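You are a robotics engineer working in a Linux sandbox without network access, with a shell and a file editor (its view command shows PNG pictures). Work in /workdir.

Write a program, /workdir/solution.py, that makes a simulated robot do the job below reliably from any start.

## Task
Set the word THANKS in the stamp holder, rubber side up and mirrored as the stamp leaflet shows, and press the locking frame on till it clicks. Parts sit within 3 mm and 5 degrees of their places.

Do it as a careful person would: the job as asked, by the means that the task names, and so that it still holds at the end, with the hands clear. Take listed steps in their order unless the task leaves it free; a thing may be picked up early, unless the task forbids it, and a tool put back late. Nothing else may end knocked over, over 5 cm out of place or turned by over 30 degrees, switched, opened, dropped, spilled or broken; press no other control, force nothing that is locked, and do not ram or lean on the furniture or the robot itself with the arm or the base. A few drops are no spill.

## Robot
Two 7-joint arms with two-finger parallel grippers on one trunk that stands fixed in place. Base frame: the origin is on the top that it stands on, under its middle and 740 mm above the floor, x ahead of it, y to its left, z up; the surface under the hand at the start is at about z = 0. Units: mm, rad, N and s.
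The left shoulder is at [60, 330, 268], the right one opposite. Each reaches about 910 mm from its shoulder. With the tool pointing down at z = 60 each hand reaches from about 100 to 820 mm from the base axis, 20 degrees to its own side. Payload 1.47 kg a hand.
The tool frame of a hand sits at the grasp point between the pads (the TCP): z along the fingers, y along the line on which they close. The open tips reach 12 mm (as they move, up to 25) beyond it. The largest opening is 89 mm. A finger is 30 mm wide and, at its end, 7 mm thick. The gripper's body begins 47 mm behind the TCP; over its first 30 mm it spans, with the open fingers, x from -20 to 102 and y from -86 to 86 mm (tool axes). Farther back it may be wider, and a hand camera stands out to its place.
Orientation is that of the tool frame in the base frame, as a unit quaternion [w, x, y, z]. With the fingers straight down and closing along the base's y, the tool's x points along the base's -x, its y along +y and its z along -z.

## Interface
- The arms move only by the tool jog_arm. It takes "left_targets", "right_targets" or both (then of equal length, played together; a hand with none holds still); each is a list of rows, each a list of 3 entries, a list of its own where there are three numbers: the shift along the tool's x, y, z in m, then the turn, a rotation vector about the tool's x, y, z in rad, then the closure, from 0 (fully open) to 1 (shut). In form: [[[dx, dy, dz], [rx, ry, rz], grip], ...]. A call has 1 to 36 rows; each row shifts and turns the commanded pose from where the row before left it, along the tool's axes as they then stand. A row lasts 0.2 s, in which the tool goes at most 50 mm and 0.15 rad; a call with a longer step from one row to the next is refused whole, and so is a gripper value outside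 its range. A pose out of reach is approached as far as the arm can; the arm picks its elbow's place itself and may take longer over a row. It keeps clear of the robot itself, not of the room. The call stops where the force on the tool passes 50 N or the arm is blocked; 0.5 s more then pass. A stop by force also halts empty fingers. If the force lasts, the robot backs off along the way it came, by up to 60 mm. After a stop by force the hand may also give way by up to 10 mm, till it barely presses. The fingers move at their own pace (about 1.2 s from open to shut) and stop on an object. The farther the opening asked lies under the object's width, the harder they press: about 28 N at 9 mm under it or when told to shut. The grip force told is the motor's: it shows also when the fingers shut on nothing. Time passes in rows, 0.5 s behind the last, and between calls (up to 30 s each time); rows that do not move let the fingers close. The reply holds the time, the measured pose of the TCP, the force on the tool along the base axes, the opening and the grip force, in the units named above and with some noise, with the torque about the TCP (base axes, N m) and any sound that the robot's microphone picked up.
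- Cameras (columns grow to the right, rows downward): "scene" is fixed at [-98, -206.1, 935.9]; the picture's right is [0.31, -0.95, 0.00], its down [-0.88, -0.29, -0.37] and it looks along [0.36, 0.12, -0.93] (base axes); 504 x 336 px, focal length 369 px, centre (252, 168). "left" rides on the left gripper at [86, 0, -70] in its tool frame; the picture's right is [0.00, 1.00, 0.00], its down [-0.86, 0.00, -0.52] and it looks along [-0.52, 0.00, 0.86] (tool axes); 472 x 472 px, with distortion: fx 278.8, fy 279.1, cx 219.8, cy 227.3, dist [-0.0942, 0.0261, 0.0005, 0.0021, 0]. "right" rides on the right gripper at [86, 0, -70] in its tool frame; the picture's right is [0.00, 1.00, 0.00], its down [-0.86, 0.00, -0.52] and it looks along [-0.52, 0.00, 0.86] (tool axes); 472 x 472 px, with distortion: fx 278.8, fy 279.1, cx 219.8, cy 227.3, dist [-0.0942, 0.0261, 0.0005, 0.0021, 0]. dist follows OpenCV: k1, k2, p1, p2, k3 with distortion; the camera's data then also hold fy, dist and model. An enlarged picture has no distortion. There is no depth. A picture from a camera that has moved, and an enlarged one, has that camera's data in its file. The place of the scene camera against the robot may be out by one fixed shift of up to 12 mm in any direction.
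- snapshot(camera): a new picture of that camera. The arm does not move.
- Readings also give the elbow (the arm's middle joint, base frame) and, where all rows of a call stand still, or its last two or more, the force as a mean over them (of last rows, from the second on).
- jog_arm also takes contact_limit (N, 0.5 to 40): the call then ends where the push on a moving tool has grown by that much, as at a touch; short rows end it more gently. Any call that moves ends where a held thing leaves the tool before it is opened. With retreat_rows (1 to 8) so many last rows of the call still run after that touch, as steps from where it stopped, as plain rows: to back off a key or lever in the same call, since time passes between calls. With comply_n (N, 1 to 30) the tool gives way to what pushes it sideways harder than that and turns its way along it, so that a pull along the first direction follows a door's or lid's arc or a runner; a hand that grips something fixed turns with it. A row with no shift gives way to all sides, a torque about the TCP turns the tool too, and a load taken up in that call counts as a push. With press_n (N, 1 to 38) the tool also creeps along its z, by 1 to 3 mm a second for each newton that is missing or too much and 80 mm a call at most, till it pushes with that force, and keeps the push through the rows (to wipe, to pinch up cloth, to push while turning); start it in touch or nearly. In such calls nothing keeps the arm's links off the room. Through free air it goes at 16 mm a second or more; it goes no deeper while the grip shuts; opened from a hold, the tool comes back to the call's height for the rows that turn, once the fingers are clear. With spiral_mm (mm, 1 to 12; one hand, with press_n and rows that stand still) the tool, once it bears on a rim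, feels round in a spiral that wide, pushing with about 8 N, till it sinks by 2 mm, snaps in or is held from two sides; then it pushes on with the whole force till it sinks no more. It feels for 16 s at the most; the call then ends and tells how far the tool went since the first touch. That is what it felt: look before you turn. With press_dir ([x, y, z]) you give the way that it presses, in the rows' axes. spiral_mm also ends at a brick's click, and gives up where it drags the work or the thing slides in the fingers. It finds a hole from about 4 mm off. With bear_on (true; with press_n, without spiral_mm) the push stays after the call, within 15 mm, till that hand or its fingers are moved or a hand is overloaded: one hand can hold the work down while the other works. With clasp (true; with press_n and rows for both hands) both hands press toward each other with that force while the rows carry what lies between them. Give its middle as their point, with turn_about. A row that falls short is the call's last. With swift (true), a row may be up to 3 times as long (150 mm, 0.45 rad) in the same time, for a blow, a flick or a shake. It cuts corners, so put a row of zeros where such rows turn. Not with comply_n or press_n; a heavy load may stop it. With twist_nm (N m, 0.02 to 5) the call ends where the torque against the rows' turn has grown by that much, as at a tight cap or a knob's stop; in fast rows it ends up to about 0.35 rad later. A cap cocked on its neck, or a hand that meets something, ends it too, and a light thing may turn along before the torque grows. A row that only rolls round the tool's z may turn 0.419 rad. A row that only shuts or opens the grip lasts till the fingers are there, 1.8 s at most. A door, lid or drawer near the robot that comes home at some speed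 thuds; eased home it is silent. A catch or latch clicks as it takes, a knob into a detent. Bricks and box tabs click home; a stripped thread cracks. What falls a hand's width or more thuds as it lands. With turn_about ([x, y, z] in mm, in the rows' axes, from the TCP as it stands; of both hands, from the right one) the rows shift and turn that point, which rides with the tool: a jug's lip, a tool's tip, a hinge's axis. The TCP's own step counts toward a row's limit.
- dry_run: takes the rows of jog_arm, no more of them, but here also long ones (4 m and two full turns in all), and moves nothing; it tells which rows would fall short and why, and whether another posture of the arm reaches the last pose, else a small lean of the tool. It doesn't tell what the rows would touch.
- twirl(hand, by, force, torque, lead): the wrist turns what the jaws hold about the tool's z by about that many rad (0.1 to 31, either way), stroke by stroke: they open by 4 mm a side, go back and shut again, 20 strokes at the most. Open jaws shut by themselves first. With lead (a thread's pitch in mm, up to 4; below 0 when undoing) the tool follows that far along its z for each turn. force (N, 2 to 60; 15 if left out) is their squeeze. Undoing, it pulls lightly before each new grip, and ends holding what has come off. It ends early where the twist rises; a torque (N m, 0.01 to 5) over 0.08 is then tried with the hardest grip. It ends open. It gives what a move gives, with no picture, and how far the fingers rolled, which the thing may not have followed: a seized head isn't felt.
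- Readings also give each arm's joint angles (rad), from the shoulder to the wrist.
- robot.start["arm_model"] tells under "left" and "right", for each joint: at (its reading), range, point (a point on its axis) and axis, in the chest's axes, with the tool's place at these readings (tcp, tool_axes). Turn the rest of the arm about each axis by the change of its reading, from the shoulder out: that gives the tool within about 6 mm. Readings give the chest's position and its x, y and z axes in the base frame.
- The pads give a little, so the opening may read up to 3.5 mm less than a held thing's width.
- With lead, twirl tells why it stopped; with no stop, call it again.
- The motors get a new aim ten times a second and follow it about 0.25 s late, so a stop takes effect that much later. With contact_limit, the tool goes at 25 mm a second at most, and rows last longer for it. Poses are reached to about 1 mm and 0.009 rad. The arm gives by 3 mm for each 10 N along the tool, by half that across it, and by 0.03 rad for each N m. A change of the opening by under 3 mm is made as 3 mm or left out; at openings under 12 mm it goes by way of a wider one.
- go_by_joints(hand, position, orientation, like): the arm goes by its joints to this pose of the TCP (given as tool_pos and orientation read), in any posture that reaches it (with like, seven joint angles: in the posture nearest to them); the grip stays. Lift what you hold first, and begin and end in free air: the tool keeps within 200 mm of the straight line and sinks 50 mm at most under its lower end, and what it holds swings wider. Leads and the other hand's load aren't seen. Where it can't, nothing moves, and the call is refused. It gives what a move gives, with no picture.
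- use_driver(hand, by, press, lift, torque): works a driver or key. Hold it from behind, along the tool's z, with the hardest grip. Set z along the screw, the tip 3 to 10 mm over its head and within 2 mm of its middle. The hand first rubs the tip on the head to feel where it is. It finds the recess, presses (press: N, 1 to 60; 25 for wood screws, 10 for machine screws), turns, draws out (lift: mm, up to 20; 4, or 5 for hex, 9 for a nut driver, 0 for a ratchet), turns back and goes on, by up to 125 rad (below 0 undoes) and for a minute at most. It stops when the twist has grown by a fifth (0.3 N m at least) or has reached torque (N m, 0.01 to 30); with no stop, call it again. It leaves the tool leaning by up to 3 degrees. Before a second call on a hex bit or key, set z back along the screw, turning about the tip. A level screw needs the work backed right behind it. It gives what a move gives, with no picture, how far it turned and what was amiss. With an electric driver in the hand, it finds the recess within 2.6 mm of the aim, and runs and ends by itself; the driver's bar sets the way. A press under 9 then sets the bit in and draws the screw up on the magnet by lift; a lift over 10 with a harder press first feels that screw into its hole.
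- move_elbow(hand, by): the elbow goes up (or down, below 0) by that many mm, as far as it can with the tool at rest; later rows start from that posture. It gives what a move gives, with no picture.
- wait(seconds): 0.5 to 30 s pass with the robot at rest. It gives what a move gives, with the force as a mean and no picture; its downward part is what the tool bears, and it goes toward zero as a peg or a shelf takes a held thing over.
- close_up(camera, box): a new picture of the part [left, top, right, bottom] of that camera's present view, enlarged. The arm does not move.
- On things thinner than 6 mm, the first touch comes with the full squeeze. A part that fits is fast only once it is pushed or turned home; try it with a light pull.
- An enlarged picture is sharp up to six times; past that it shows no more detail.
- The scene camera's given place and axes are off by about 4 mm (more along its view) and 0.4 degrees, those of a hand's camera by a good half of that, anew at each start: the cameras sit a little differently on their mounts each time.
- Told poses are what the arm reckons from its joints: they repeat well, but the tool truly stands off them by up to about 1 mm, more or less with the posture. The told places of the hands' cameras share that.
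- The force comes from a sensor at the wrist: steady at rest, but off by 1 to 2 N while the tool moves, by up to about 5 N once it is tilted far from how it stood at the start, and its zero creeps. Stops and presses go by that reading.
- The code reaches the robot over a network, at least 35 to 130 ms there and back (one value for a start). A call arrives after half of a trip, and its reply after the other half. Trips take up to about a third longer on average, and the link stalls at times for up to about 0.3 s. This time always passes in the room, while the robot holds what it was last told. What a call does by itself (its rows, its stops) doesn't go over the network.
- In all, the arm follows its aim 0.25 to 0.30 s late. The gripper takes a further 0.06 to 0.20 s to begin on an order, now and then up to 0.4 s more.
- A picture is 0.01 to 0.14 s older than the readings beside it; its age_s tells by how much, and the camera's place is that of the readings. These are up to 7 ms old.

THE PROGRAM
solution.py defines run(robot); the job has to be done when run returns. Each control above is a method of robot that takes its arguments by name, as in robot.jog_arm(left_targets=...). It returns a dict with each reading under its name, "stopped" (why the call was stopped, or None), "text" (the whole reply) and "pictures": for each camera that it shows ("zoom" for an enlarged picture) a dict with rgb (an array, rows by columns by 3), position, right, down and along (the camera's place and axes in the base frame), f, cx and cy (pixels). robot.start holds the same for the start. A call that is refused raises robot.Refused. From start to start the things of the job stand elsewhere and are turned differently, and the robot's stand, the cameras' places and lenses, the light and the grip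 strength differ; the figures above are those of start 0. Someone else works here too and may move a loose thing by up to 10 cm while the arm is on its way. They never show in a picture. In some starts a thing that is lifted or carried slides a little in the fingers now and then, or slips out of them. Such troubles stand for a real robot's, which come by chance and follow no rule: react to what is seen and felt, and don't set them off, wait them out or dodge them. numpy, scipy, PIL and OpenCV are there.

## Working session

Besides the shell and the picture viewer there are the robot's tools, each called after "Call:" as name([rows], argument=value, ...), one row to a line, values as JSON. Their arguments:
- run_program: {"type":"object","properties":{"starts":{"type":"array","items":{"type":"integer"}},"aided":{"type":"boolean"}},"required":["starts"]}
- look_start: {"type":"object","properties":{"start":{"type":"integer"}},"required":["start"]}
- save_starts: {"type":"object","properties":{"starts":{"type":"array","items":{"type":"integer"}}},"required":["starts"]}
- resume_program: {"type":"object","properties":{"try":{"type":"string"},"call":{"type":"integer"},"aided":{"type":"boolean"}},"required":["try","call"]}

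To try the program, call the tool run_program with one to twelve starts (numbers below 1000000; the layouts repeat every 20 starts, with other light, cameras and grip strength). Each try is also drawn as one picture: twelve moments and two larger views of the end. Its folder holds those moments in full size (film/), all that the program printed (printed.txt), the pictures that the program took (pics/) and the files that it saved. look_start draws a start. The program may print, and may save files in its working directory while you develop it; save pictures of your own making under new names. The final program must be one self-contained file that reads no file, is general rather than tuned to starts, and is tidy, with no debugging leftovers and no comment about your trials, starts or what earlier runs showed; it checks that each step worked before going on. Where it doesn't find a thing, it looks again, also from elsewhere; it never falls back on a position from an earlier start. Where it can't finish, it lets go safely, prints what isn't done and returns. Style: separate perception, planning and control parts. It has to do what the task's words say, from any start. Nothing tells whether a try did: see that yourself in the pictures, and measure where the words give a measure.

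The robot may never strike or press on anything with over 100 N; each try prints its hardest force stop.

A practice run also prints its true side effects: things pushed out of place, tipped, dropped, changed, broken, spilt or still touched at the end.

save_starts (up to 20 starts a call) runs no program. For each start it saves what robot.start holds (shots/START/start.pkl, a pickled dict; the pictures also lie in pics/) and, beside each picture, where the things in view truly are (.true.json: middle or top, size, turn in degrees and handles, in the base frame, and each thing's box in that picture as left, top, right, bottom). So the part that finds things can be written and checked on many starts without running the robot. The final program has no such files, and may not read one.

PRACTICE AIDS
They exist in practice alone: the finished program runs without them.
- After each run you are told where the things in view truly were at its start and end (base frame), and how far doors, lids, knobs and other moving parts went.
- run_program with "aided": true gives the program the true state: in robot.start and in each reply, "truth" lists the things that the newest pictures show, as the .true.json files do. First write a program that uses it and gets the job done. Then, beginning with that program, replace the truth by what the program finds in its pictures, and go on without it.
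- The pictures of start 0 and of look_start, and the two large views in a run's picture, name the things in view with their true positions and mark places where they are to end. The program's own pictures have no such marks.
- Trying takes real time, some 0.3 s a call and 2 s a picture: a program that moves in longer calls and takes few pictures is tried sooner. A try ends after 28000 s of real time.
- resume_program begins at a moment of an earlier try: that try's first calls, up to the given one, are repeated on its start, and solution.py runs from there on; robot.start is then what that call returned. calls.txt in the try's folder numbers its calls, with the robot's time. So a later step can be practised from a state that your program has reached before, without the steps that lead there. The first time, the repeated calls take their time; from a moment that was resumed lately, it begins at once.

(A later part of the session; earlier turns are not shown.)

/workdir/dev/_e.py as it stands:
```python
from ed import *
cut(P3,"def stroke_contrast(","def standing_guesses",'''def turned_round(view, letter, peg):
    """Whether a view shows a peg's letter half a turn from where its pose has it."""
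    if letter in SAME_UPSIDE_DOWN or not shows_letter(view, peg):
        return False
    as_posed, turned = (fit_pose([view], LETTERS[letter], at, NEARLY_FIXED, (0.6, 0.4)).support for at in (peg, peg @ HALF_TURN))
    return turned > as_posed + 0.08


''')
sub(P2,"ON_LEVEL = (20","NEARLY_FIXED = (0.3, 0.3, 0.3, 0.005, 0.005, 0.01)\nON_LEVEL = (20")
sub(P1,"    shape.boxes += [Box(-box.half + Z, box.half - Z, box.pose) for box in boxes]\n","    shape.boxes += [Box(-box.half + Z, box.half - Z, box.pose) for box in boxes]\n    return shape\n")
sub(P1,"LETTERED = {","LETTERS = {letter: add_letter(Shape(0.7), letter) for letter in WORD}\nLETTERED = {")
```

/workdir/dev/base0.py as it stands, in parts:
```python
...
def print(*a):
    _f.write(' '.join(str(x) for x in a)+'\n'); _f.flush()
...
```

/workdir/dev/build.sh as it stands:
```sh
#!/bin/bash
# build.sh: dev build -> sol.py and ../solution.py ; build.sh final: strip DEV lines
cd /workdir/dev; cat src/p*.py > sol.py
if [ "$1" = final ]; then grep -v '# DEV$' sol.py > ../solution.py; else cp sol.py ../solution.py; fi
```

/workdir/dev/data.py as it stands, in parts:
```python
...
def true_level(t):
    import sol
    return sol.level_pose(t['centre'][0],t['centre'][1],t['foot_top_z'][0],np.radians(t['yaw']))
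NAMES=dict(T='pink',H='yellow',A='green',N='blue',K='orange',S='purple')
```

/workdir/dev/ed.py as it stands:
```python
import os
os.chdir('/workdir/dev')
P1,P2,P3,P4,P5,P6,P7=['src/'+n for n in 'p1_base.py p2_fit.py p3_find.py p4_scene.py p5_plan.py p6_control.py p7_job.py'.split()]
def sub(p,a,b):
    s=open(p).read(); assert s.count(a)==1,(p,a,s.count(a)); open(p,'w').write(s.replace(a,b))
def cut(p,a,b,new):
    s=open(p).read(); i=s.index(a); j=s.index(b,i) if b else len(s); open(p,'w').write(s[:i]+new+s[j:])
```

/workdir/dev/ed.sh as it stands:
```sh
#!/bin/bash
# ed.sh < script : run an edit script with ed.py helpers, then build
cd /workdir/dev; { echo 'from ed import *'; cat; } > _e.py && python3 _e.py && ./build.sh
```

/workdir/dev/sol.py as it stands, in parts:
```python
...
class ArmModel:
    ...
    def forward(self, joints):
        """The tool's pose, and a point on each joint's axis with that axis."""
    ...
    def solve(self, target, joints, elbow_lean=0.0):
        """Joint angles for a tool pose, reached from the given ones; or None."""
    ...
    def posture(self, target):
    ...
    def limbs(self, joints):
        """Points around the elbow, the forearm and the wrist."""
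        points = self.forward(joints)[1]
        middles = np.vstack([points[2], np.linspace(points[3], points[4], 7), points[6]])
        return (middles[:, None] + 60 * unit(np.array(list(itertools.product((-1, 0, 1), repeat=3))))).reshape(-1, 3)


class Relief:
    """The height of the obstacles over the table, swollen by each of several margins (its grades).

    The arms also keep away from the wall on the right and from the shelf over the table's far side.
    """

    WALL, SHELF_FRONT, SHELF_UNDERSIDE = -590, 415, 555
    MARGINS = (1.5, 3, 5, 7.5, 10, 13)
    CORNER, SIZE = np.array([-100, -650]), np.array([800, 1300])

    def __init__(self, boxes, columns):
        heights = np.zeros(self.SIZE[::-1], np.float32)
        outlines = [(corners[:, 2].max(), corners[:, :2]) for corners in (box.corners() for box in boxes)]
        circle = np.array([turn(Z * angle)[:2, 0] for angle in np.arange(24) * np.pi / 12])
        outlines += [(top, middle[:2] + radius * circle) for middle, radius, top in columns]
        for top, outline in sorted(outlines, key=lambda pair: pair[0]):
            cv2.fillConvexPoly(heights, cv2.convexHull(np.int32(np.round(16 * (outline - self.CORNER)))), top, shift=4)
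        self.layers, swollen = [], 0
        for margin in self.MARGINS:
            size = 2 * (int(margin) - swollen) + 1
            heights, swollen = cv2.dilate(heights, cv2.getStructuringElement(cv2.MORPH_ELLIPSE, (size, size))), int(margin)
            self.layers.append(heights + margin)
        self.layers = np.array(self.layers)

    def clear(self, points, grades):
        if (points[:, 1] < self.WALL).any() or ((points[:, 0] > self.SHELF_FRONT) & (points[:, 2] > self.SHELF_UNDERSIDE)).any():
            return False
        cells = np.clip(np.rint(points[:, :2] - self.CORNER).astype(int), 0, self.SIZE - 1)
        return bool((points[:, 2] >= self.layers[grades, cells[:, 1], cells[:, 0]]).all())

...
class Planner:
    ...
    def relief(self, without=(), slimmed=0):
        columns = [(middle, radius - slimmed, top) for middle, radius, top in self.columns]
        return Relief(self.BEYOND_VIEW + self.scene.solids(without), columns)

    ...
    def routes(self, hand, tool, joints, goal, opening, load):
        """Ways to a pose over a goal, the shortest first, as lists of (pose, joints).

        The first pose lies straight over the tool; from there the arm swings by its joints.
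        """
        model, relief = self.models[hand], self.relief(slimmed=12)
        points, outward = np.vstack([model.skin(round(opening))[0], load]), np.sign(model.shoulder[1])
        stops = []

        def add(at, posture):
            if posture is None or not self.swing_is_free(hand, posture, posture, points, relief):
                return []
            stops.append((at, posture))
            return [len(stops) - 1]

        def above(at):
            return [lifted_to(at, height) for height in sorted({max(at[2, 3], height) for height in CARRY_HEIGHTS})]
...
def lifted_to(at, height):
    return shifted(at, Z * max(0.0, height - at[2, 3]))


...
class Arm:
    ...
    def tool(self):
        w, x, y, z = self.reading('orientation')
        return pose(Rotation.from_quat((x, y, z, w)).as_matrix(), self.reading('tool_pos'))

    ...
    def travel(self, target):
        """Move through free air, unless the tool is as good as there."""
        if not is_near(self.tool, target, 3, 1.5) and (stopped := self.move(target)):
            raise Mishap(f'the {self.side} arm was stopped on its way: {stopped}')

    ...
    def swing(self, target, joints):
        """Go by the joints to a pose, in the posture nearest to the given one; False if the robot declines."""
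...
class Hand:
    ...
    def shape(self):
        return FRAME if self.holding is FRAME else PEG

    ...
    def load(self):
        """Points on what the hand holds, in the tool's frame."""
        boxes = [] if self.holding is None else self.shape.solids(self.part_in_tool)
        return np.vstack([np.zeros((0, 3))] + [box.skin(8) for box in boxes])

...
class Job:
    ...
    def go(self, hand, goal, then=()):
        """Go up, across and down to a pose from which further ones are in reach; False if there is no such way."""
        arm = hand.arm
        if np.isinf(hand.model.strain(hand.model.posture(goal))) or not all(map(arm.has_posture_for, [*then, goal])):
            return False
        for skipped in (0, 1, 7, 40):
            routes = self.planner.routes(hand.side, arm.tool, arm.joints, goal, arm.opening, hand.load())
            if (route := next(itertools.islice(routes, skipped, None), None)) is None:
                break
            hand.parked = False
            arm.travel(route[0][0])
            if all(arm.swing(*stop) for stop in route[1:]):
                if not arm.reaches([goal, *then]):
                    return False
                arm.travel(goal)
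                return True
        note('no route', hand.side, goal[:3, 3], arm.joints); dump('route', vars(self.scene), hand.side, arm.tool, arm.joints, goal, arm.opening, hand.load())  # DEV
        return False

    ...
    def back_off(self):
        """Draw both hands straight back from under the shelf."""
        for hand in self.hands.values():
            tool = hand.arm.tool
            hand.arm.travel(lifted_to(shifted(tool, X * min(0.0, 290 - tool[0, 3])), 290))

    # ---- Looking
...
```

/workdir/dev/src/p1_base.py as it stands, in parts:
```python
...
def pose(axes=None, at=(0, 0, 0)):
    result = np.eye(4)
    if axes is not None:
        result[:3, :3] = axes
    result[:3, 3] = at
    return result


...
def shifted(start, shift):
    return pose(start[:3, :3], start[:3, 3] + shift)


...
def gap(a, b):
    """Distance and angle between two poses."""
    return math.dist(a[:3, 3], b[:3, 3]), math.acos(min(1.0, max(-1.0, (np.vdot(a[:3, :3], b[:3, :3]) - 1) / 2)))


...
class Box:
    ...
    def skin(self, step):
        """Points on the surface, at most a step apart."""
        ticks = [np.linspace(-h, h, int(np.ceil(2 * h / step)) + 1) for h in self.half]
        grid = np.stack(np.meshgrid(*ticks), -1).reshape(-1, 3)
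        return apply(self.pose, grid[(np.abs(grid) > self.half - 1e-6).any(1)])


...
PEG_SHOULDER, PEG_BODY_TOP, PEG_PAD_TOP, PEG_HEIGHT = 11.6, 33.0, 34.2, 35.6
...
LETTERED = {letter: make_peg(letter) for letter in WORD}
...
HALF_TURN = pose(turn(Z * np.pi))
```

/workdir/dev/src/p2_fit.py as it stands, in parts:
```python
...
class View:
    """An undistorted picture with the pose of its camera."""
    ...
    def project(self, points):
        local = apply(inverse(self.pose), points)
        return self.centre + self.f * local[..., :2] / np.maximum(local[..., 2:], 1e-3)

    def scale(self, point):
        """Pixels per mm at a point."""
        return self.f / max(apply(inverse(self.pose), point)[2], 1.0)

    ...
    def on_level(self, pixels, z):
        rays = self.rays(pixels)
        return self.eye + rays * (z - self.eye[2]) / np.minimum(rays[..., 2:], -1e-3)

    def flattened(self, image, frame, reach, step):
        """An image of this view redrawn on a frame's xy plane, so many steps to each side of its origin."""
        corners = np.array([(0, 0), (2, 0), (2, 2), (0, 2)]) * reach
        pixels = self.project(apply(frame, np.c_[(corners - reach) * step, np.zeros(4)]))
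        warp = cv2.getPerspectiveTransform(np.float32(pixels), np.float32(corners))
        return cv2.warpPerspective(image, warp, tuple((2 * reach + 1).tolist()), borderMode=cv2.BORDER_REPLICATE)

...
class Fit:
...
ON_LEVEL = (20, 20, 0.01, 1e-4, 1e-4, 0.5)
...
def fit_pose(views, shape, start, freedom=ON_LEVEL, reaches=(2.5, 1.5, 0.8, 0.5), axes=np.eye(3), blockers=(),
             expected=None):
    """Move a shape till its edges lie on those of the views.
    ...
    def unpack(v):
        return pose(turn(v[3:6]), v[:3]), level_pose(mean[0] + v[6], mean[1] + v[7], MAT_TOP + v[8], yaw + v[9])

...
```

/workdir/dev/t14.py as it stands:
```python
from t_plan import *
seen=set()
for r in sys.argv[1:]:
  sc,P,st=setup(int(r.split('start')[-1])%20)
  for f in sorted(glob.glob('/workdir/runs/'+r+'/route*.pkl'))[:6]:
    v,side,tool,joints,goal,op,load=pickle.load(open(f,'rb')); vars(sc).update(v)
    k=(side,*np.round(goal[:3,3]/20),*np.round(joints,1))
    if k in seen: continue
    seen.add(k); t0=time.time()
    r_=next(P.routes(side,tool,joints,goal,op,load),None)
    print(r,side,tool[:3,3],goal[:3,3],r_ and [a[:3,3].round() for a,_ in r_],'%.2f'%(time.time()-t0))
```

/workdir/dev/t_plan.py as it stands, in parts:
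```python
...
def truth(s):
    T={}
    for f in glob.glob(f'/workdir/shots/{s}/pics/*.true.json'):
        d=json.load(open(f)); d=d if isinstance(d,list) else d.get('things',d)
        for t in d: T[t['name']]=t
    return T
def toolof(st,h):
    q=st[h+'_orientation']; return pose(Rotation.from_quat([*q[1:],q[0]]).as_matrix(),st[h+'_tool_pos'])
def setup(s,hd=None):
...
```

View /workdir/dev/a.png

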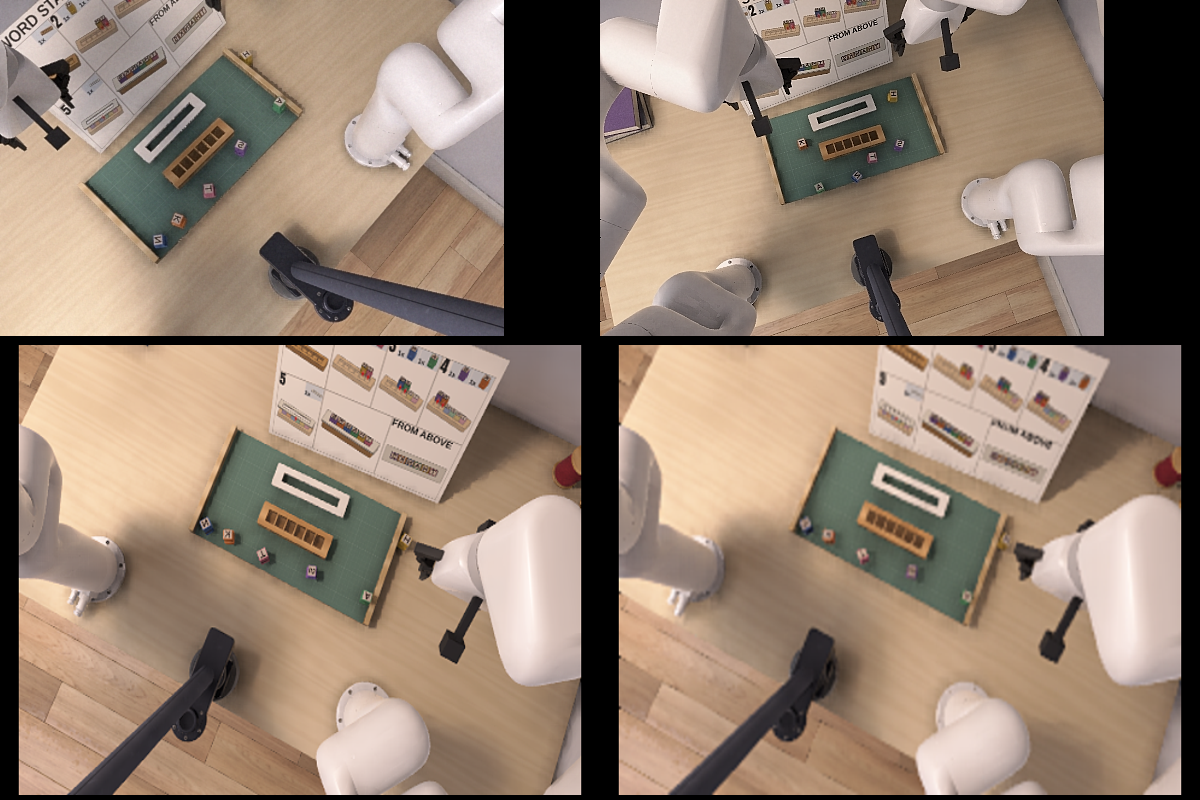

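```bash
cd /workdir/dev; cat > t18.py <<'E'
from t_plan import *
for s,pts in ((10,[(420,165),(432,150)]),(5,[(1060-600,40),(1102-600,115),(1078-600,80)])):
    st=pickle.load(open(f'/workdir/shots/{s}/start.pkl','rb')); v=View(st['pictures']['scene']); print(s,truth(s)['stamp project board']['centre'],v.on_level(np.array(pts),0))
for s in (4,6,18,1,13):
    st=pickle.load(open(f'/workdir/shots/{s}/start.pkl','rb')); v=View(st['pictures']['scene']); 
    g=np.stack(np.meshgrid(np.arange(-800,900,3.),np.arange(-200,900,3.)),-1)
    P=np.c_[g[...,1].ravel(),g[...,0].ravel(),np.zeros(g[...,0].size)]
    im=cv2.remap(v.rgb,*[np.float32(v.project(P)[:,k].reshape(g.shape[:2])) for k in (0,1)],cv2.INTER_LINEAR)
    for y in (-590,-650,-700): im[:,int((y+800)/3)]=(255,0,0)
    cv2.imwrite(f'/tmp/w{s}.png',im[::-1,::-1,::-1]); print(s,truth(s)['stamp project board']['centre'])
ims=[cv2.imread(f'/tmp/w{s}.png') for s in (4,6,18,1)]
cv2.imwrite('a.png',np.vstack([np.hstack(ims[:2]),np.hstack(ims[2:])]))
E
timeout 100 python t18.py
```

```text
10 [327.0, -50.0, 14.0] [[ -50.8 -362.9    0. ]
 [ -49.5 -408.4    0. ]]
5 [327.0, -50.0, 14.0] [[ 432.8 -700.1    0. ]
 [ 194.8 -720.9    0. ]
 [ 307.2 -699.8    0. ]]
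4 [327.0, 0.0, 14.0]
6 [327.0, 0.0, 14.0]
18 [327.0, 0.0, 14.0]
1 [327.0, 100.0, 14.0]
13 [327.0, 50.0, 14.0][ WARN:0@0.603] global loadsave.cpp:1063 imwrite_ Unsupported depth image for selected encoder is fallbacked to CV_8U.
```

View /workdir/dev/a.png

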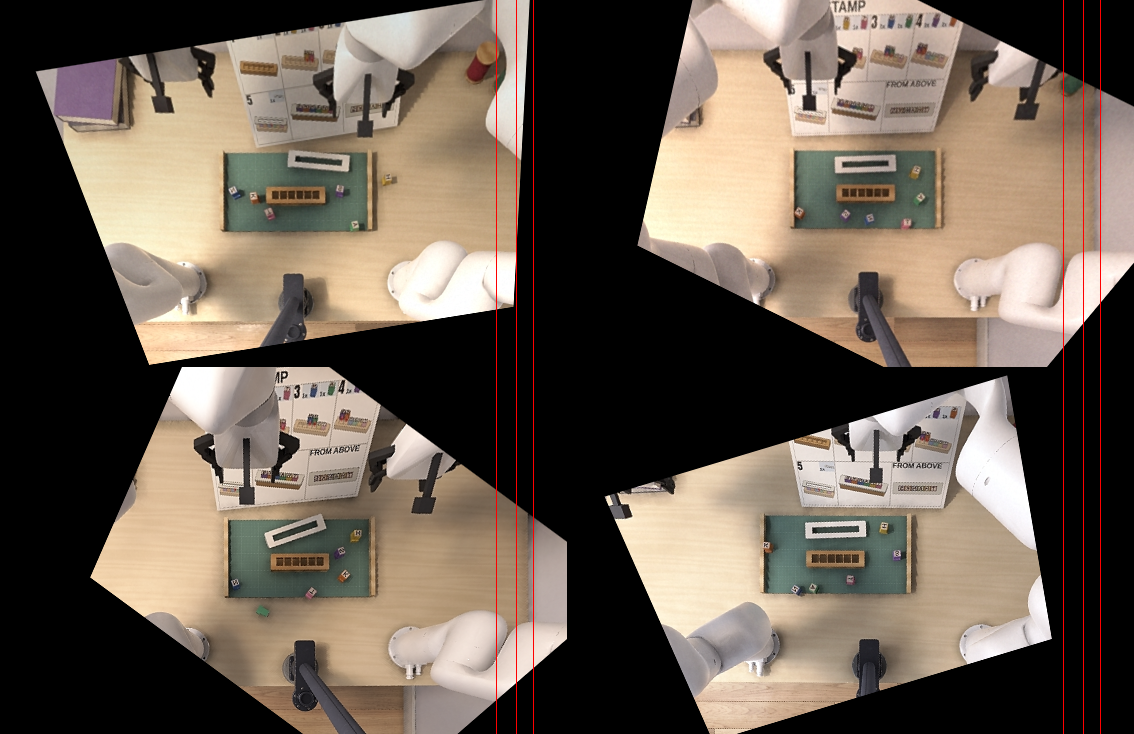

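```bash
cd /workdir/dev; ./ed.sh <<'E'
sub(P5,'''    WALL, SHELF_FRONT, SHELF_UNDERSIDE = -590, 415, 555
''','''    SHELF_FRONT, SHELF_UNDERSIDE = 415, 555
''')
sub(P5,'''        self.layers, swollen = [], 0
''','''        self.wall, self.layers, swollen = -590, [], 0
''')
sub(P5,'''points[:, 1] < self.WALL''','''points[:, 1] < self.wall''')
sub(P5,'''        points, outward = np.vstack([model.skin(round(opening))[0], load]), np.sign(model.shoulder[1])
''','''        points, outward = np.vstack([model.skin(round(opening))[0], load]), np.sign(model.shoulder[1])
        relief.wall = min(relief.wall, model.limbs(joints)[:, 1].min() - 10)  # an elbow may leave from where it is
''')
sub(P7,'''            tool = hand.arm.tool
            hand.arm.travel(lifted_to(shifted(tool, X * min(0.0, 290 - tool[0, 3])), 290))
''','''            arm = hand.arm
            goal = lifted_to(shifted(arm.tool, X * min(0.0, 290 - arm.tool[0, 3])), 290)
            joints = hand.model.solve(goal, arm.joints, arm.joints[2])
            if joints is None or not arm.swing(goal, joints):
                arm.travel(goal)
''')
E
timeout 200 python t14.py 027_start38 027_start24 027_start26 027_start30
python - <<'E'
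import sys; sys.path.insert(0,'/workdir/dev')
from t_plan import *
for s in range(20):
    sc,P,st=setup(s); o=[]
    for h in ('right','left'):
        m=P.models[h]; t=toolof(st,h); q=np.array(st[h+'_joint angles']); g=lifted_to(shifted(t,X*min(0,290-t[0,3])),290); j=m.solve(g,q,q[2])
        path=np.array([m.forward(a)[0][:3,3] for a in np.linspace(q,j,10)])
        o.append((m.limbs(j)[:,1].min().round(), (path[:,2].max()-max(t[2,3],g[2,3])).round(), (path[:,2].min()-t[2,3]).round()))
    print(s,sc.board[:2,3],[tuple(map(float,a)) for a in o])
E
```

```text
027_start38 right [ 290.2 -213.8  289.8] [260.1 -57.2 388.7] [array([ 290., -214.,  290.]), array([260., -57., 389.])] 0.08
027_start38 right [ 290.2 -213.8  289.8] [271.1  79.8 316.6] [array([ 290., -214.,  290.]), array([271.,  80., 317.])] 0.09
027_start38 right [ 290.2 -213.8  289.8] [343.5 210.7 218.1] [array([ 290., -214.,  290.]), array([260.,  40., 200.]), array([343., 211., 218.])] 0.10
027_start24 right [ 289.9 -174.4  301.9] [260.7 -57.3 388.8] [array([ 290., -174.,  302.]), array([261., -57., 389.])] 0.07
027_start24 right [ 289.9 -174.4  301.9] [271.7  79.8 316.6] [array([ 290., -174.,  302.]), array([272.,  80., 317.])] 0.07
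027_start24 right [ 289.9 -174.4  301.9] [344.1 210.7 218. ] [array([ 290., -174.,  302.]), array([260.,  40., 200.]), array([344., 211., 218.])] 0.10
027_start26 right [ 290.1 -222.7  317.1] [260.  -56.7 388.9] [array([ 290., -223.,  317.]), array([260., -57., 389.])] 0.07
027_start26 right [ 290.1 -222.7  317.1] [271.   80.4 316.8] [array([ 290., -223.,  317.]), array([271.,  80., 317.])] 0.07
027_start26 right [ 290.1 -222.7  317.1] [343.4 211.2 218.4] [array([ 290., -223.,  317.]), array([260.,  40., 200.]), array([343., 211., 218.])] 0.11
027_start30 right [ 290.3 -339.1  289.9] [258.8 -57.4 389.1] [array([ 290., -339.,  290.]), array([259., -57., 389.])] 0.07
027_start30 right [ 290.3 -339.1  289.9] [269.8  79.6 317. ] [array([ 290., -339.,  290.]), array([270.,  80., 317.])] 0.08
027_start30 right [ 290.3 -339.1  289.9] [342.3 210.4 218.5] [array([ 290., -339.,  290.]), array([260.,  40., 200.]), array([342., 210., 219.])] 0.09
0 [227.   0.] [(-674.0, 7.0, -0.0), (38.0, 2.0, -0.0)]
1 [327. 100.] [(-449.0, 6.0, -0.0), (149.0, -0.0, 0.0)]
2 [327.   0.] [(-663.0, 8.0, -0.0), (74.0, 2.0, 0.0)]
3 [327.   0.] [(-662.0, 3.0, -0.0), (54.0, 2.0, -0.0)]
4 [327.   0.] [(-573.0, 2.0, -0.0), (134.0, 6.0, -0.0)]
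5 [327. -50.] [(-665.0, 5.0, 0.0), (44.0, 2.0, -0.0)]
6 [327.   0.] [(-660.0, 9.0, -0.0), (77.0, 10.0, 0.0)]
7 [227.   0.] [(-561.0, 2.0, -0.0), (201.0, 8.0, -0.0)]
8 [327. -50.] [(-658.0, 9.0, -1.0), (62.0, 2.0, -0.0)]
9 [227.   0.] [(-474.0, 0.0, -0.0), (201.0, 3.0, -0.0)]
10 [327. -50.] [(-673.0, 8.0, -0.0), (62.0, 1.0, 1.0)]
11 [227.  50.] [(-418.0, 0.0, -0.0), (83.0, 1.0, -0.0)]
12 [327.  50.] [(-543.0, 2.0, -0.0), (96.0, 2.0, -0.0)]
13 [327.  50.] [(-483.0, 10.0, -0.0), (198.0, 4.0, -0.0)]
14 [227.  50.] [(-505.0, 2.0, -0.0), (171.0, 2.0, -0.0)]
15 [ 327. -100.] [(-587.0, 1.0, -0.0), (119.0, 2.0, -0.0)]
16 [327. -50.] [(-661.0, 9.0, -0.0), (144.0, -0.0, 0.0)]Traceback (most recent call last):
  File "<stdin>", line 7, in <module>
    delta = np.subtract(stop, start, dtype=type(dt))
TypeError: unsupported operand type(s) for -: 'NoneType' and 'float'
```

```bash
cd /workdir/dev; python - <<'E'
import sys; sys.path.insert(0,'/workdir/dev')
from t_plan import *
for s in range(20):
    sc,P,st=setup(s); o=[]
    for h in ('right','left'):
        m=P.models[h]; t=toolof(st,h); q=np.array(st[h+'_joint angles']); g=lifted_to(shifted(t,X*min(0,290-t[0,3])),290); j=m.posture(g)
        if j is None: o.append(None); continue
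        path=np.array([m.forward(a)[0][:3,3] for a in np.linspace(q,j,10)])
        o.append(np.array((min(m.limbs(a)[:,1].min() for a in np.linspace(q,j,10))-m.limbs(q)[:,1].min(), (path[:,2].max()-max(t[2,3],g[2,3])), (path[:,2].min()-t[2,3]), path[:,0].max()-t[0,3], np.abs(path[:,1]-t[1,3]).max(), np.abs(j-q).max())))
    print(s,*o)
E
```

```text
0 [ 0.  19.8 -0.  -0.1  7.4  1. ] [-0.9  2.1 -0.4 -0.3  2.5  0.2]
1 [-85.1   5.7  -0.   -0.    9.4   0.4] [-64.3  -0.    0.3   0.1   4.5   0.4]
2 [ 0.  19.1 -0.  -0.   6.7  0.9] [-11.    1.8   0.2   0.2   9.5   0.6]
3 [ 0.  12.5 -0.4 -0.1  2.7  0.9] [-0.9  2.9 -0.   0.1  1.4  0.3]
4 [-1.   4.4 -0.2 -0.2  0.2  0.4] [-1.4  6.3 -0.3 -0.3  4.5  0.4]
5 [ 0.  15.7  0.2  0.1  2.7  0.9] [-2.   2.  -0.1  0.4  2.2  0.2]
6 [ 0.  18.4 -0.3  0.3  5.6  0.9] [-0.1  7.3  0.2  0.2  8.4  0.8]
7 [-8.1  4.  -0.2 -0.2  0.9  0.4] [ 0.  17.1 -0.1  0.1  5.4  0.9]
8 [ 0.  17.9 -0.6 -0.2  5.5  0.9] [-0.   4.  -0.  -0.3  1.3  0.4]
9 [-20.3   0.1  -0.1  -0.5   0.7   0.1] [ 0.  24.8 -0.4 -0.2 12.9  1.1]
10 [ 0.  20.8 -0.  -0.1  5.6  1. ] [-3.9  0.9  0.7 -0.1  8.9  0.4]
11 [-13.5   0.2   0.   -0.3   0.2   0.1] [ 0.   4.7 -0.   0.5  2.3  0.5]
12 [-22.2   3.6  -0.    0.4   2.3   0.3] [ 0.   4.8 -0.   0.   0.6  0.4]
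13 [-104.9   10.4   -0.    -0.5   11.3    0.5] [ 0.  26.  -0.1 -0.1  9.3  1.1]
14 [-44.9   2.1  -0.    0.6   2.2   0.2] [ 0.   3.2 -0.3  0.4  2.7  0.4]
15 [ 0.   5.4 -0.  -0.1  1.1  0.5] [ 0.   5.6 -0.   0.   1.4  0.5]
16 [ 0.  18.6 -0.   0.5  5.5  0.9] [-1.2 -0.   0.3 -0.1  4.8  0.4]
17 [-5.5  4.  -0.3 -0.3  0.7  0.4] [-0.5 21.2  0.2  0.1  1.7  1.3]
18 [-1.4  4.9 -0.   0.1  0.3  0.4] [ 0.   4.5 -0.  -0.2  0.3  0.4]
19 [-35.3   2.4  -0.    0.    2.6   0.2] [ 0.   3.3 -0.   0.   0.6  0.3]
```

```bash
cd /workdir/dev; ./ed.sh <<'E'
sub(P7,'''            joints = hand.model.solve(goal, arm.joints, arm.joints[2])
''','''            joints = hand.model.posture(goal)
''')
sub(P7,'''"""Draw both hands straight back from under the shelf."""''','''"""Draw both hands back from the shelf, and raise the elbows."""''')
E
grep -n "MISHAP" -B12 -A6 ../runs/027_start39/log.txt | cut -c1-230
```

```text
84-  snap 13
85-holder False [309.51  -0.46  10.02] [  0.03   0.04 -90.28] 1.00 446
86-seated? T [-0.34  0.28  0.09] 0.93
87-  jog r 1 {} [309.2 -56.5 116.1] q [ 0.74 -0.11  0.12  2.5  -0.06  0.82 -0.67] F [-0.2, -0.2, 0.1] op 32.00 None 
88-  swing r [ 415.1 -187.3  114.8] q [ 0.38 -0.11  0.    2.52  0.    0.73 -1.07] [ 0.  0.  0. -0.  0.  0. -0.] None 
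89-  peg H [(np.float64(1.82), 0.92, 0), (np.float64(1.82), 0.92, 0), (np.float64(1.82), 0.92, 0)]
90-hover H insert right tip [ 4.5  0.  24.8] tool z [ 0.  0. -1.] [ 416.5  -192.16   10.  ] [1.69 0.  ] 0.92
91-  snap 14
92-  jog r 1 {} [ 417.1 -188.9  102. ] q [ 0.38 -0.08  0.    2.53 -0.01  0.68 -1.06] F [0.4, -0.4, 0.3] op 32.00 None 
93-  jog r 9 {'contact_limit': 5} [ 416.5 -187.6   59.4] q [ 0.38  0.04  0.01  2.56 -0.    0.55 -1.06] F [0.0, -0.2, 0.2] op 32.00 None 
94-  jog r 1 {} [ 417.4 -187.8   59.5] q [ 0.38  0.04  0.    2.55 -0.    0.55 -1.07] F [-0.2, 0.1, 0.3] op 0.00 None 
95-  jog r 1 {} [ 417.4 -187.8   59.4] q [ 0.38  0.04  0.    2.55 -0.    0.55 -1.07] F [-0.3, -0.1, 0.2] op 32.00 None 
96:MISHAP the fingers shut to 0.0 mm
97-  jog r 2 {} [ 417.1 -187.8  105.2] q [ 0.37 -0.08  0.01  2.52 -0.    0.7  -1.07] F [0.3, 0.2, 0.0] op 32.00 None 
98-  jog r 1 {} [ 417.3 -187.7  104.9] q [ 0.37 -0.08  0.01  2.52 -0.    0.7  -1.07] F [0.2, 0.1, 0.1] op 88.40 None 
99-  swing r [ 249.4 -260.2  329.8] q [ 0.39 -0.97 -0.02  2.47 -0.01  1.63 -2.37] [ 0.02 -0.   -0.01  0.   -0.01  0.    0.01] None 
100-  swing r [259.3 -58.  389.2] q [ 0.81 -0.44 -0.    2.01  0.17  1.6  -2.38] [-0. -0. -0.  0.  0.  0. -0.] None 
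101-bar True 0.79 [308.81  -0.96  32.  ]
102-  snap 15
```

Call:
run_program(starts=[38,24,26,30,32,36], aided=true)

```text
start 38: the program ran to its end; ended at 523 s after 471 calls; force stops 0; side effects: none; picture: runs/028_start38/film.png
truly, at the start (base frame, mm): pink letter peg middle [219.0, -33.0, 28.0], turned 49.0 degrees; yellow letter peg middle [385.0, -164.0, 28.0], turned 90.0 degrees; green letter peg middle [169.0, 106.0, 10.0], turned 67.0 degrees; blue letter peg middle [246.0, 187.0, 28.0], turned -69.0 degrees; orange letter peg middle [268.0, -128.0, 28.0], turned 46.0 degrees; purple letter peg middle [335.0, -117.0, 28.0], turned -160.0 degrees; locking frame middle [401.0, 12.0, 18.0], turned -71.0 degrees; stamp leaflet middle [588.0, 42.0, 133.0], turned -84.0 degrees; stamp holder middle [309.0, 0.0, 21.0], turned -90.0 degrees; stamp project board middle [327.0, 0.0, 14.0], turned -90.0 degrees
truly, at the end (base frame, mm): pink letter peg middle [310.0, -56.0, 38.0], turned -90.0 degrees; yellow letter peg middle [310.0, -33.0, 38.0], turned 90.0 degrees; green letter peg middle [310.0, -10.0, 38.0], turned -90.0 degrees; blue letter peg middle [310.0, 13.0, 38.0], turned 90.0 degrees; orange letter peg middle [310.0, 37.0, 38.0], turned -90.0 degrees; purple letter peg middle [310.0, 59.0, 38.0], turned -90.0 degrees; locking frame middle [310.0, 2.0, 30.0], turned -90.0 degrees; red twine spool middle [677.0, -530.0, 40.0], turned 90.0 degrees
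The word is set and the frame has clicked on.

start 24: the program ran to its end; ended at 406 s after 384 calls; force stops 0; side effects: none; picture: runs/028_start24/film.png
truly, at the start (base frame, mm): pink letter peg middle [257.0, 75.0, 28.0], turned 113.0 degrees; yellow letter peg middle [359.0, -265.0, 18.0], turned -168.0 degrees; green letter peg middle [220.0, -169.0, 28.0], turned -167.0 degrees; blue letter peg middle [318.0, 176.0, 28.0], turned -64.0 degrees; orange letter peg middle [302.0, 118.0, 28.0], turned 9.0 degrees; purple letter peg middle [322.0, -127.0, 28.0], turned 78.0 degrees; locking frame middle [410.0, -66.0, 18.0], turned 85.0 degrees; stamp leaflet middle [586.0, -75.0, 133.0], turned -81.0 degrees; stamp holder middle [309.0, 0.0, 21.0], turned -90.0 degrees; stamp project board middle [327.0, 0.0, 14.0], turned -90.0 degrees
truly, at the end (base frame, mm): pink letter peg middle [310.0, -56.0, 38.0], turned -90.0 degrees; yellow letter peg middle [310.0, -33.0, 38.0], turned -90.0 degrees; green letter peg middle [310.0, -10.0, 38.0], turned -90.0 degrees; blue letter peg middle [310.0, 13.0, 38.0], turned 90.0 degrees; orange letter peg middle [309.0, 36.0, 38.0], turned -90.0 degrees; purple letter peg middle [309.0, 59.0, 38.0], turned 90.0 degrees; locking frame middle [310.0, 1.0, 30.0], turned 90.0 degrees; red twine spool middle [677.0, -530.0, 40.0], turned 90.0 degrees
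The word is set and the frame has clicked on.

start 26: the program ran to its end; ended at 427 s after 414 calls; force stops 0; side effects: none; picture: runs/028_start26/film.png
truly, at the start (base frame, mm): pink letter peg middle [221.0, -118.0, 28.0], turned -93.0 degrees; yellow letter peg middle [370.0, -144.0, 28.0], turned 161.0 degrees; green letter peg middle [292.0, -156.0, 28.0], turned 135.0 degrees; blue letter peg middle [233.0, -12.0, 28.0], turned 19.0 degrees; orange letter peg middle [251.0, 191.0, 28.0], turned -32.0 degrees; purple letter peg middle [244.0, 58.0, 28.0], turned 138.0 degrees; locking frame middle [395.0, 0.0, 18.0], turned -88.0 degrees; stamp holder middle [309.0, 0.0, 21.0], turned -90.0 degrees; stamp leaflet middle [590.0, 9.0, 133.0], turned -88.0 degrees; stamp project board middle [327.0, 0.0, 14.0], turned -90.0 degrees
truly, at the end (base frame, mm): pink letter peg middle [309.0, -58.0, 38.0], turned -90.0 degrees; yellow letter peg middle [309.0, -34.0, 38.0], turned -90.0 degrees; green letter peg middle [309.0, -11.0, 38.0], turned -90.0 degrees; blue letter peg middle [309.0, 12.0, 38.0], turned 90.0 degrees; orange letter peg middle [309.0, 35.0, 38.0], turned -90.0 degrees; purple letter peg middle [309.0, 59.0, 38.0], turned 90.0 degrees; locking frame middle [309.0, 0.0, 30.0], turned -90.0 degrees; red twine spool middle [677.0, -530.0, 40.0], turned 90.0 degrees
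the part slipped out of the fingers
The word is set and the frame has clicked on.

start 30: the program ran to its end; ended at 490 s after 436 calls; force stops 0; side effects: none; picture: runs/028_start30/film.png
truly, at the start (base frame, mm): pink letter peg middle [235.0, -5.0, 28.0], turned 140.0 degrees; yellow letter peg middle [393.0, -285.0, 18.0], turned 79.0 degrees; green letter peg middle [258.0, -245.0, 28.0], turned 95.0 degrees; blue letter peg middle [235.0, 134.0, 28.0], turned -38.0 degrees; orange letter peg middle [237.0, 80.0, 28.0], turned -68.0 degrees; purple letter peg middle [251.0, -117.0, 28.0], turned 18.0 degrees; locking frame middle [395.0, -50.0, 18.0], turned -88.0 degrees; stamp leaflet middle [579.0, -112.0, 133.0], turned -86.0 degrees; stamp holder middle [309.0, -50.0, 21.0], turned -90.0 degrees; stamp project board middle [327.0, -50.0, 14.0], turned -90.0 degrees; red twine spool middle [677.0, -580.0, 40.0], turned 90.0 degrees
truly, at the end (base frame, mm): pink letter peg middle [310.0, -107.0, 38.0], turned -90.0 degrees; yellow letter peg middle [310.0, -84.0, 38.0], turned -90.0 degrees; green letter peg middle [309.0, -61.0, 38.0], turned -90.0 degrees; blue letter peg middle [309.0, -38.0, 38.0], turned 90.0 degrees; orange letter peg middle [310.0, -14.0, 38.0], turned -90.0 degrees; purple letter peg middle [310.0, 9.0, 38.0], turned 90.0 degrees; locking frame middle [310.0, -49.0, 30.0], turned -90.0 degrees; red twine spool middle [677.0, -580.0, 40.0], turned 90.0 degrees; stamp leaflet middle [579.0, -112.0, 133.0], turned -86.0 degrees
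the fingers shut to 0.0 mm
The word is set and the frame has clicked on.

start 32: the program ran to its end; ended at 504 s after 453 calls; force stops 0; side effects: none; picture: runs/028_start32/film.png
truly, at the start (base frame, mm): pink letter peg middle [234.0, 25.0, 28.0], turned 75.0 degrees; yellow letter peg middle [408.0, -131.0, 28.0], turned 153.0 degrees; green letter peg middle [253.0, -132.0, 28.0], turned -26.0 degrees; blue letter peg middle [312.0, -98.0, 28.0], turned -23.0 degrees; orange letter peg middle [229.0, 119.0, 28.0], turned 133.0 degrees; purple letter peg middle [250.0, -20.0, 28.0], turned 45.0 degrees; locking frame middle [388.0, 8.0, 18.0], turned 104.0 degrees; stamp leaflet middle [574.0, 151.0, 133.0], turned -86.0 degrees; stamp holder middle [309.0, 50.0, 21.0], turned -90.0 degrees; stamp project board middle [327.0, 50.0, 14.0], turned -90.0 degrees
truly, at the end (base frame, mm): pink letter peg middle [310.0, -7.0, 38.0], turned -90.0 degrees; yellow letter peg middle [310.0, 17.0, 38.0], turned -90.0 degrees; green letter peg middle [310.0, 40.0, 38.0], turned -90.0 degrees; blue letter peg middle [310.0, 63.0, 38.0], turned 90.0 degrees; orange letter peg middle [310.0, 86.0, 38.0], turned -90.0 degrees; purple letter peg middle [310.0, 109.0, 38.0], turned 90.0 degrees; locking frame middle [310.0, 51.0, 30.0], turned 90.0 degrees; red twine spool middle [677.0, -480.0, 40.0], turned 90.0 degrees
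the fingers shut to 0.0 mm
The word is set and the frame has clicked on.

start 36: the program ran to its end; ended at 447 s after 436 calls; force stops 0; side effects: none; picture: runs/028_start36/film.png
truly, at the start (base frame, mm): pink letter peg middle [223.0, -55.0, 28.0], turned 93.0 degrees; yellow letter peg middle [408.0, -190.0, 28.0], turned 174.0 degrees; green letter peg middle [259.0, -19.0, 28.0], turned -4.0 degrees; blue letter peg middle [243.0, 139.0, 28.0], turned -145.0 degrees; orange letter peg middle [312.0, 108.0, 28.0], turned -81.0 degrees; purple letter peg middle [229.0, 46.0, 28.0], turned -55.0 degrees; locking frame middle [395.0, -50.0, 18.0], turned -88.0 degrees; stamp leaflet middle [590.0, 22.0, 133.0], turned -90.0 degrees; stamp holder middle [309.0, -50.0, 21.0], turned -90.0 degrees; stamp project board middle [327.0, -50.0, 14.0], turned -90.0 degrees
truly, at the end (base frame, mm): pink letter peg middle [310.0, -107.0, 38.0], turned -90.0 degrees; yellow letter peg middle [310.0, -84.0, 38.0], turned -90.0 degrees; green letter peg middle [310.0, -61.0, 38.0], turned -90.0 degrees; blue letter peg middle [310.0, -37.0, 38.0], turned -90.0 degrees; orange letter peg middle [310.0, -14.0, 38.0], turned -90.0 degrees; purple letter peg middle [310.0, 9.0, 38.0], turned -90.0 degrees; locking frame middle [310.0, -49.0, 30.0], turned -90.0 degrees; red twine spool middle [677.0, -580.0, 40.0], turned 90.0 degrees
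the N is no longer where it was
the part slipped out of the fingers
The word is set and the frame has clicked on.
```

```bash
cd /workdir/dev; cat > t19.py <<'E'
from t_plan import *
acc={L:[] for L in 'HNS'}
for d in sorted(glob.glob('/workdir/runs/02[5-8]_start*')):
    s=int(d.split('start')[-1])%20; T=truth(s); done=set()
    for f in sorted(glob.glob(d+'/peg*.pkl')):
        pv,L,pt,v=pickle.load(open(f,'rb'))
        if L not in acc or L in done or L not in v['loose']: continue
        t=T.get(NAMES[L]+' letter peg')
        if t is None or t['tilt']: continue
        tp=true_level(t); at=v['loose'][L]
        if gap(tp,at)[0]>4: continue
        view=unpack(pv)
        if view.scale(at[:3,3])<5: continue
        if gap(tp,at)[1]>1.5: at=at@HALF_TURN
        if gap(tp,at)[1]>0.1: continue
        fit=fit_pose([view],LETTERED[L],at,ON_LEVEL,(2,1.2,.6,.4))
        if fit.support<.8: continue
        done.add(L)
        im=view.flattened(view.rgb,fit.pose@pose(at=(0,0,PEG_HEIGHT)),np.array([130,130]),0.1)
        acc[L].append(im/im.mean()*120)
rows=[]
for L,a in acc.items():
    m=np.mean(a,0); print(L,len(a)); rows.append(np.hstack([m,m[::-1,::-1],np.clip(128+3*(m-m[::-1,::-1]),0,255)]))
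cv2.imwrite('a.png',np.uint8(np.clip(np.vstack(rows),0,255))[:,:,::-1])
E
timeout 400 python t19.py
```

```text
H 18
N 16
S 16
```

View /workdir/dev/a.png

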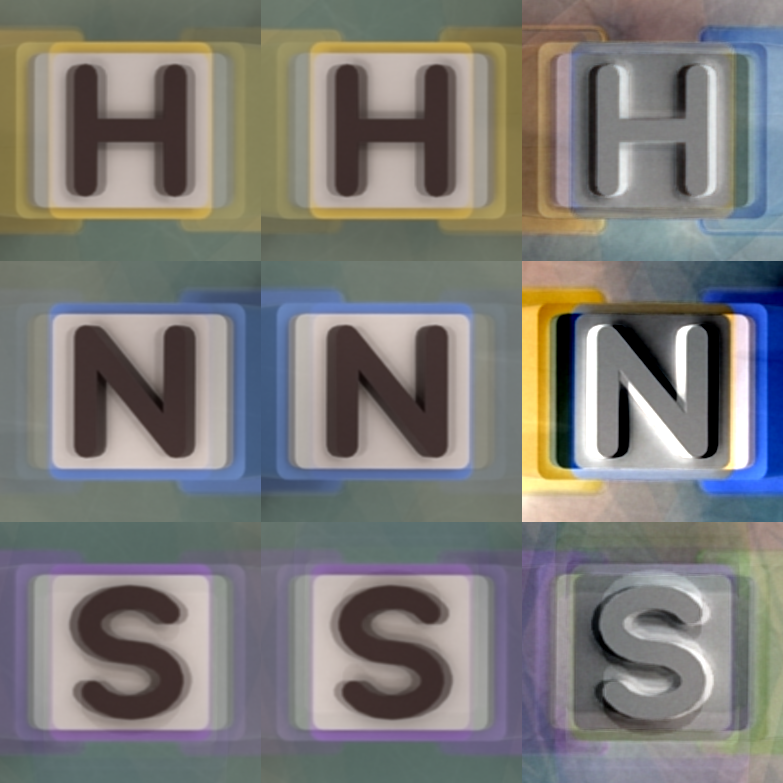

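```bash
cd /workdir/dev; cat >> t19.py <<'E'
a=acc['S']; cv2.imwrite('a.png',np.uint8(np.clip(np.vstack([np.hstack(a[i:i+4]) for i in range(0,16,4)]),0,255))[:,:,::-1])
E
sed -i "s/for L in 'HNS'/for L in 'S'/" t19.py; timeout 400 python t19.py
```

```text
S 16
```

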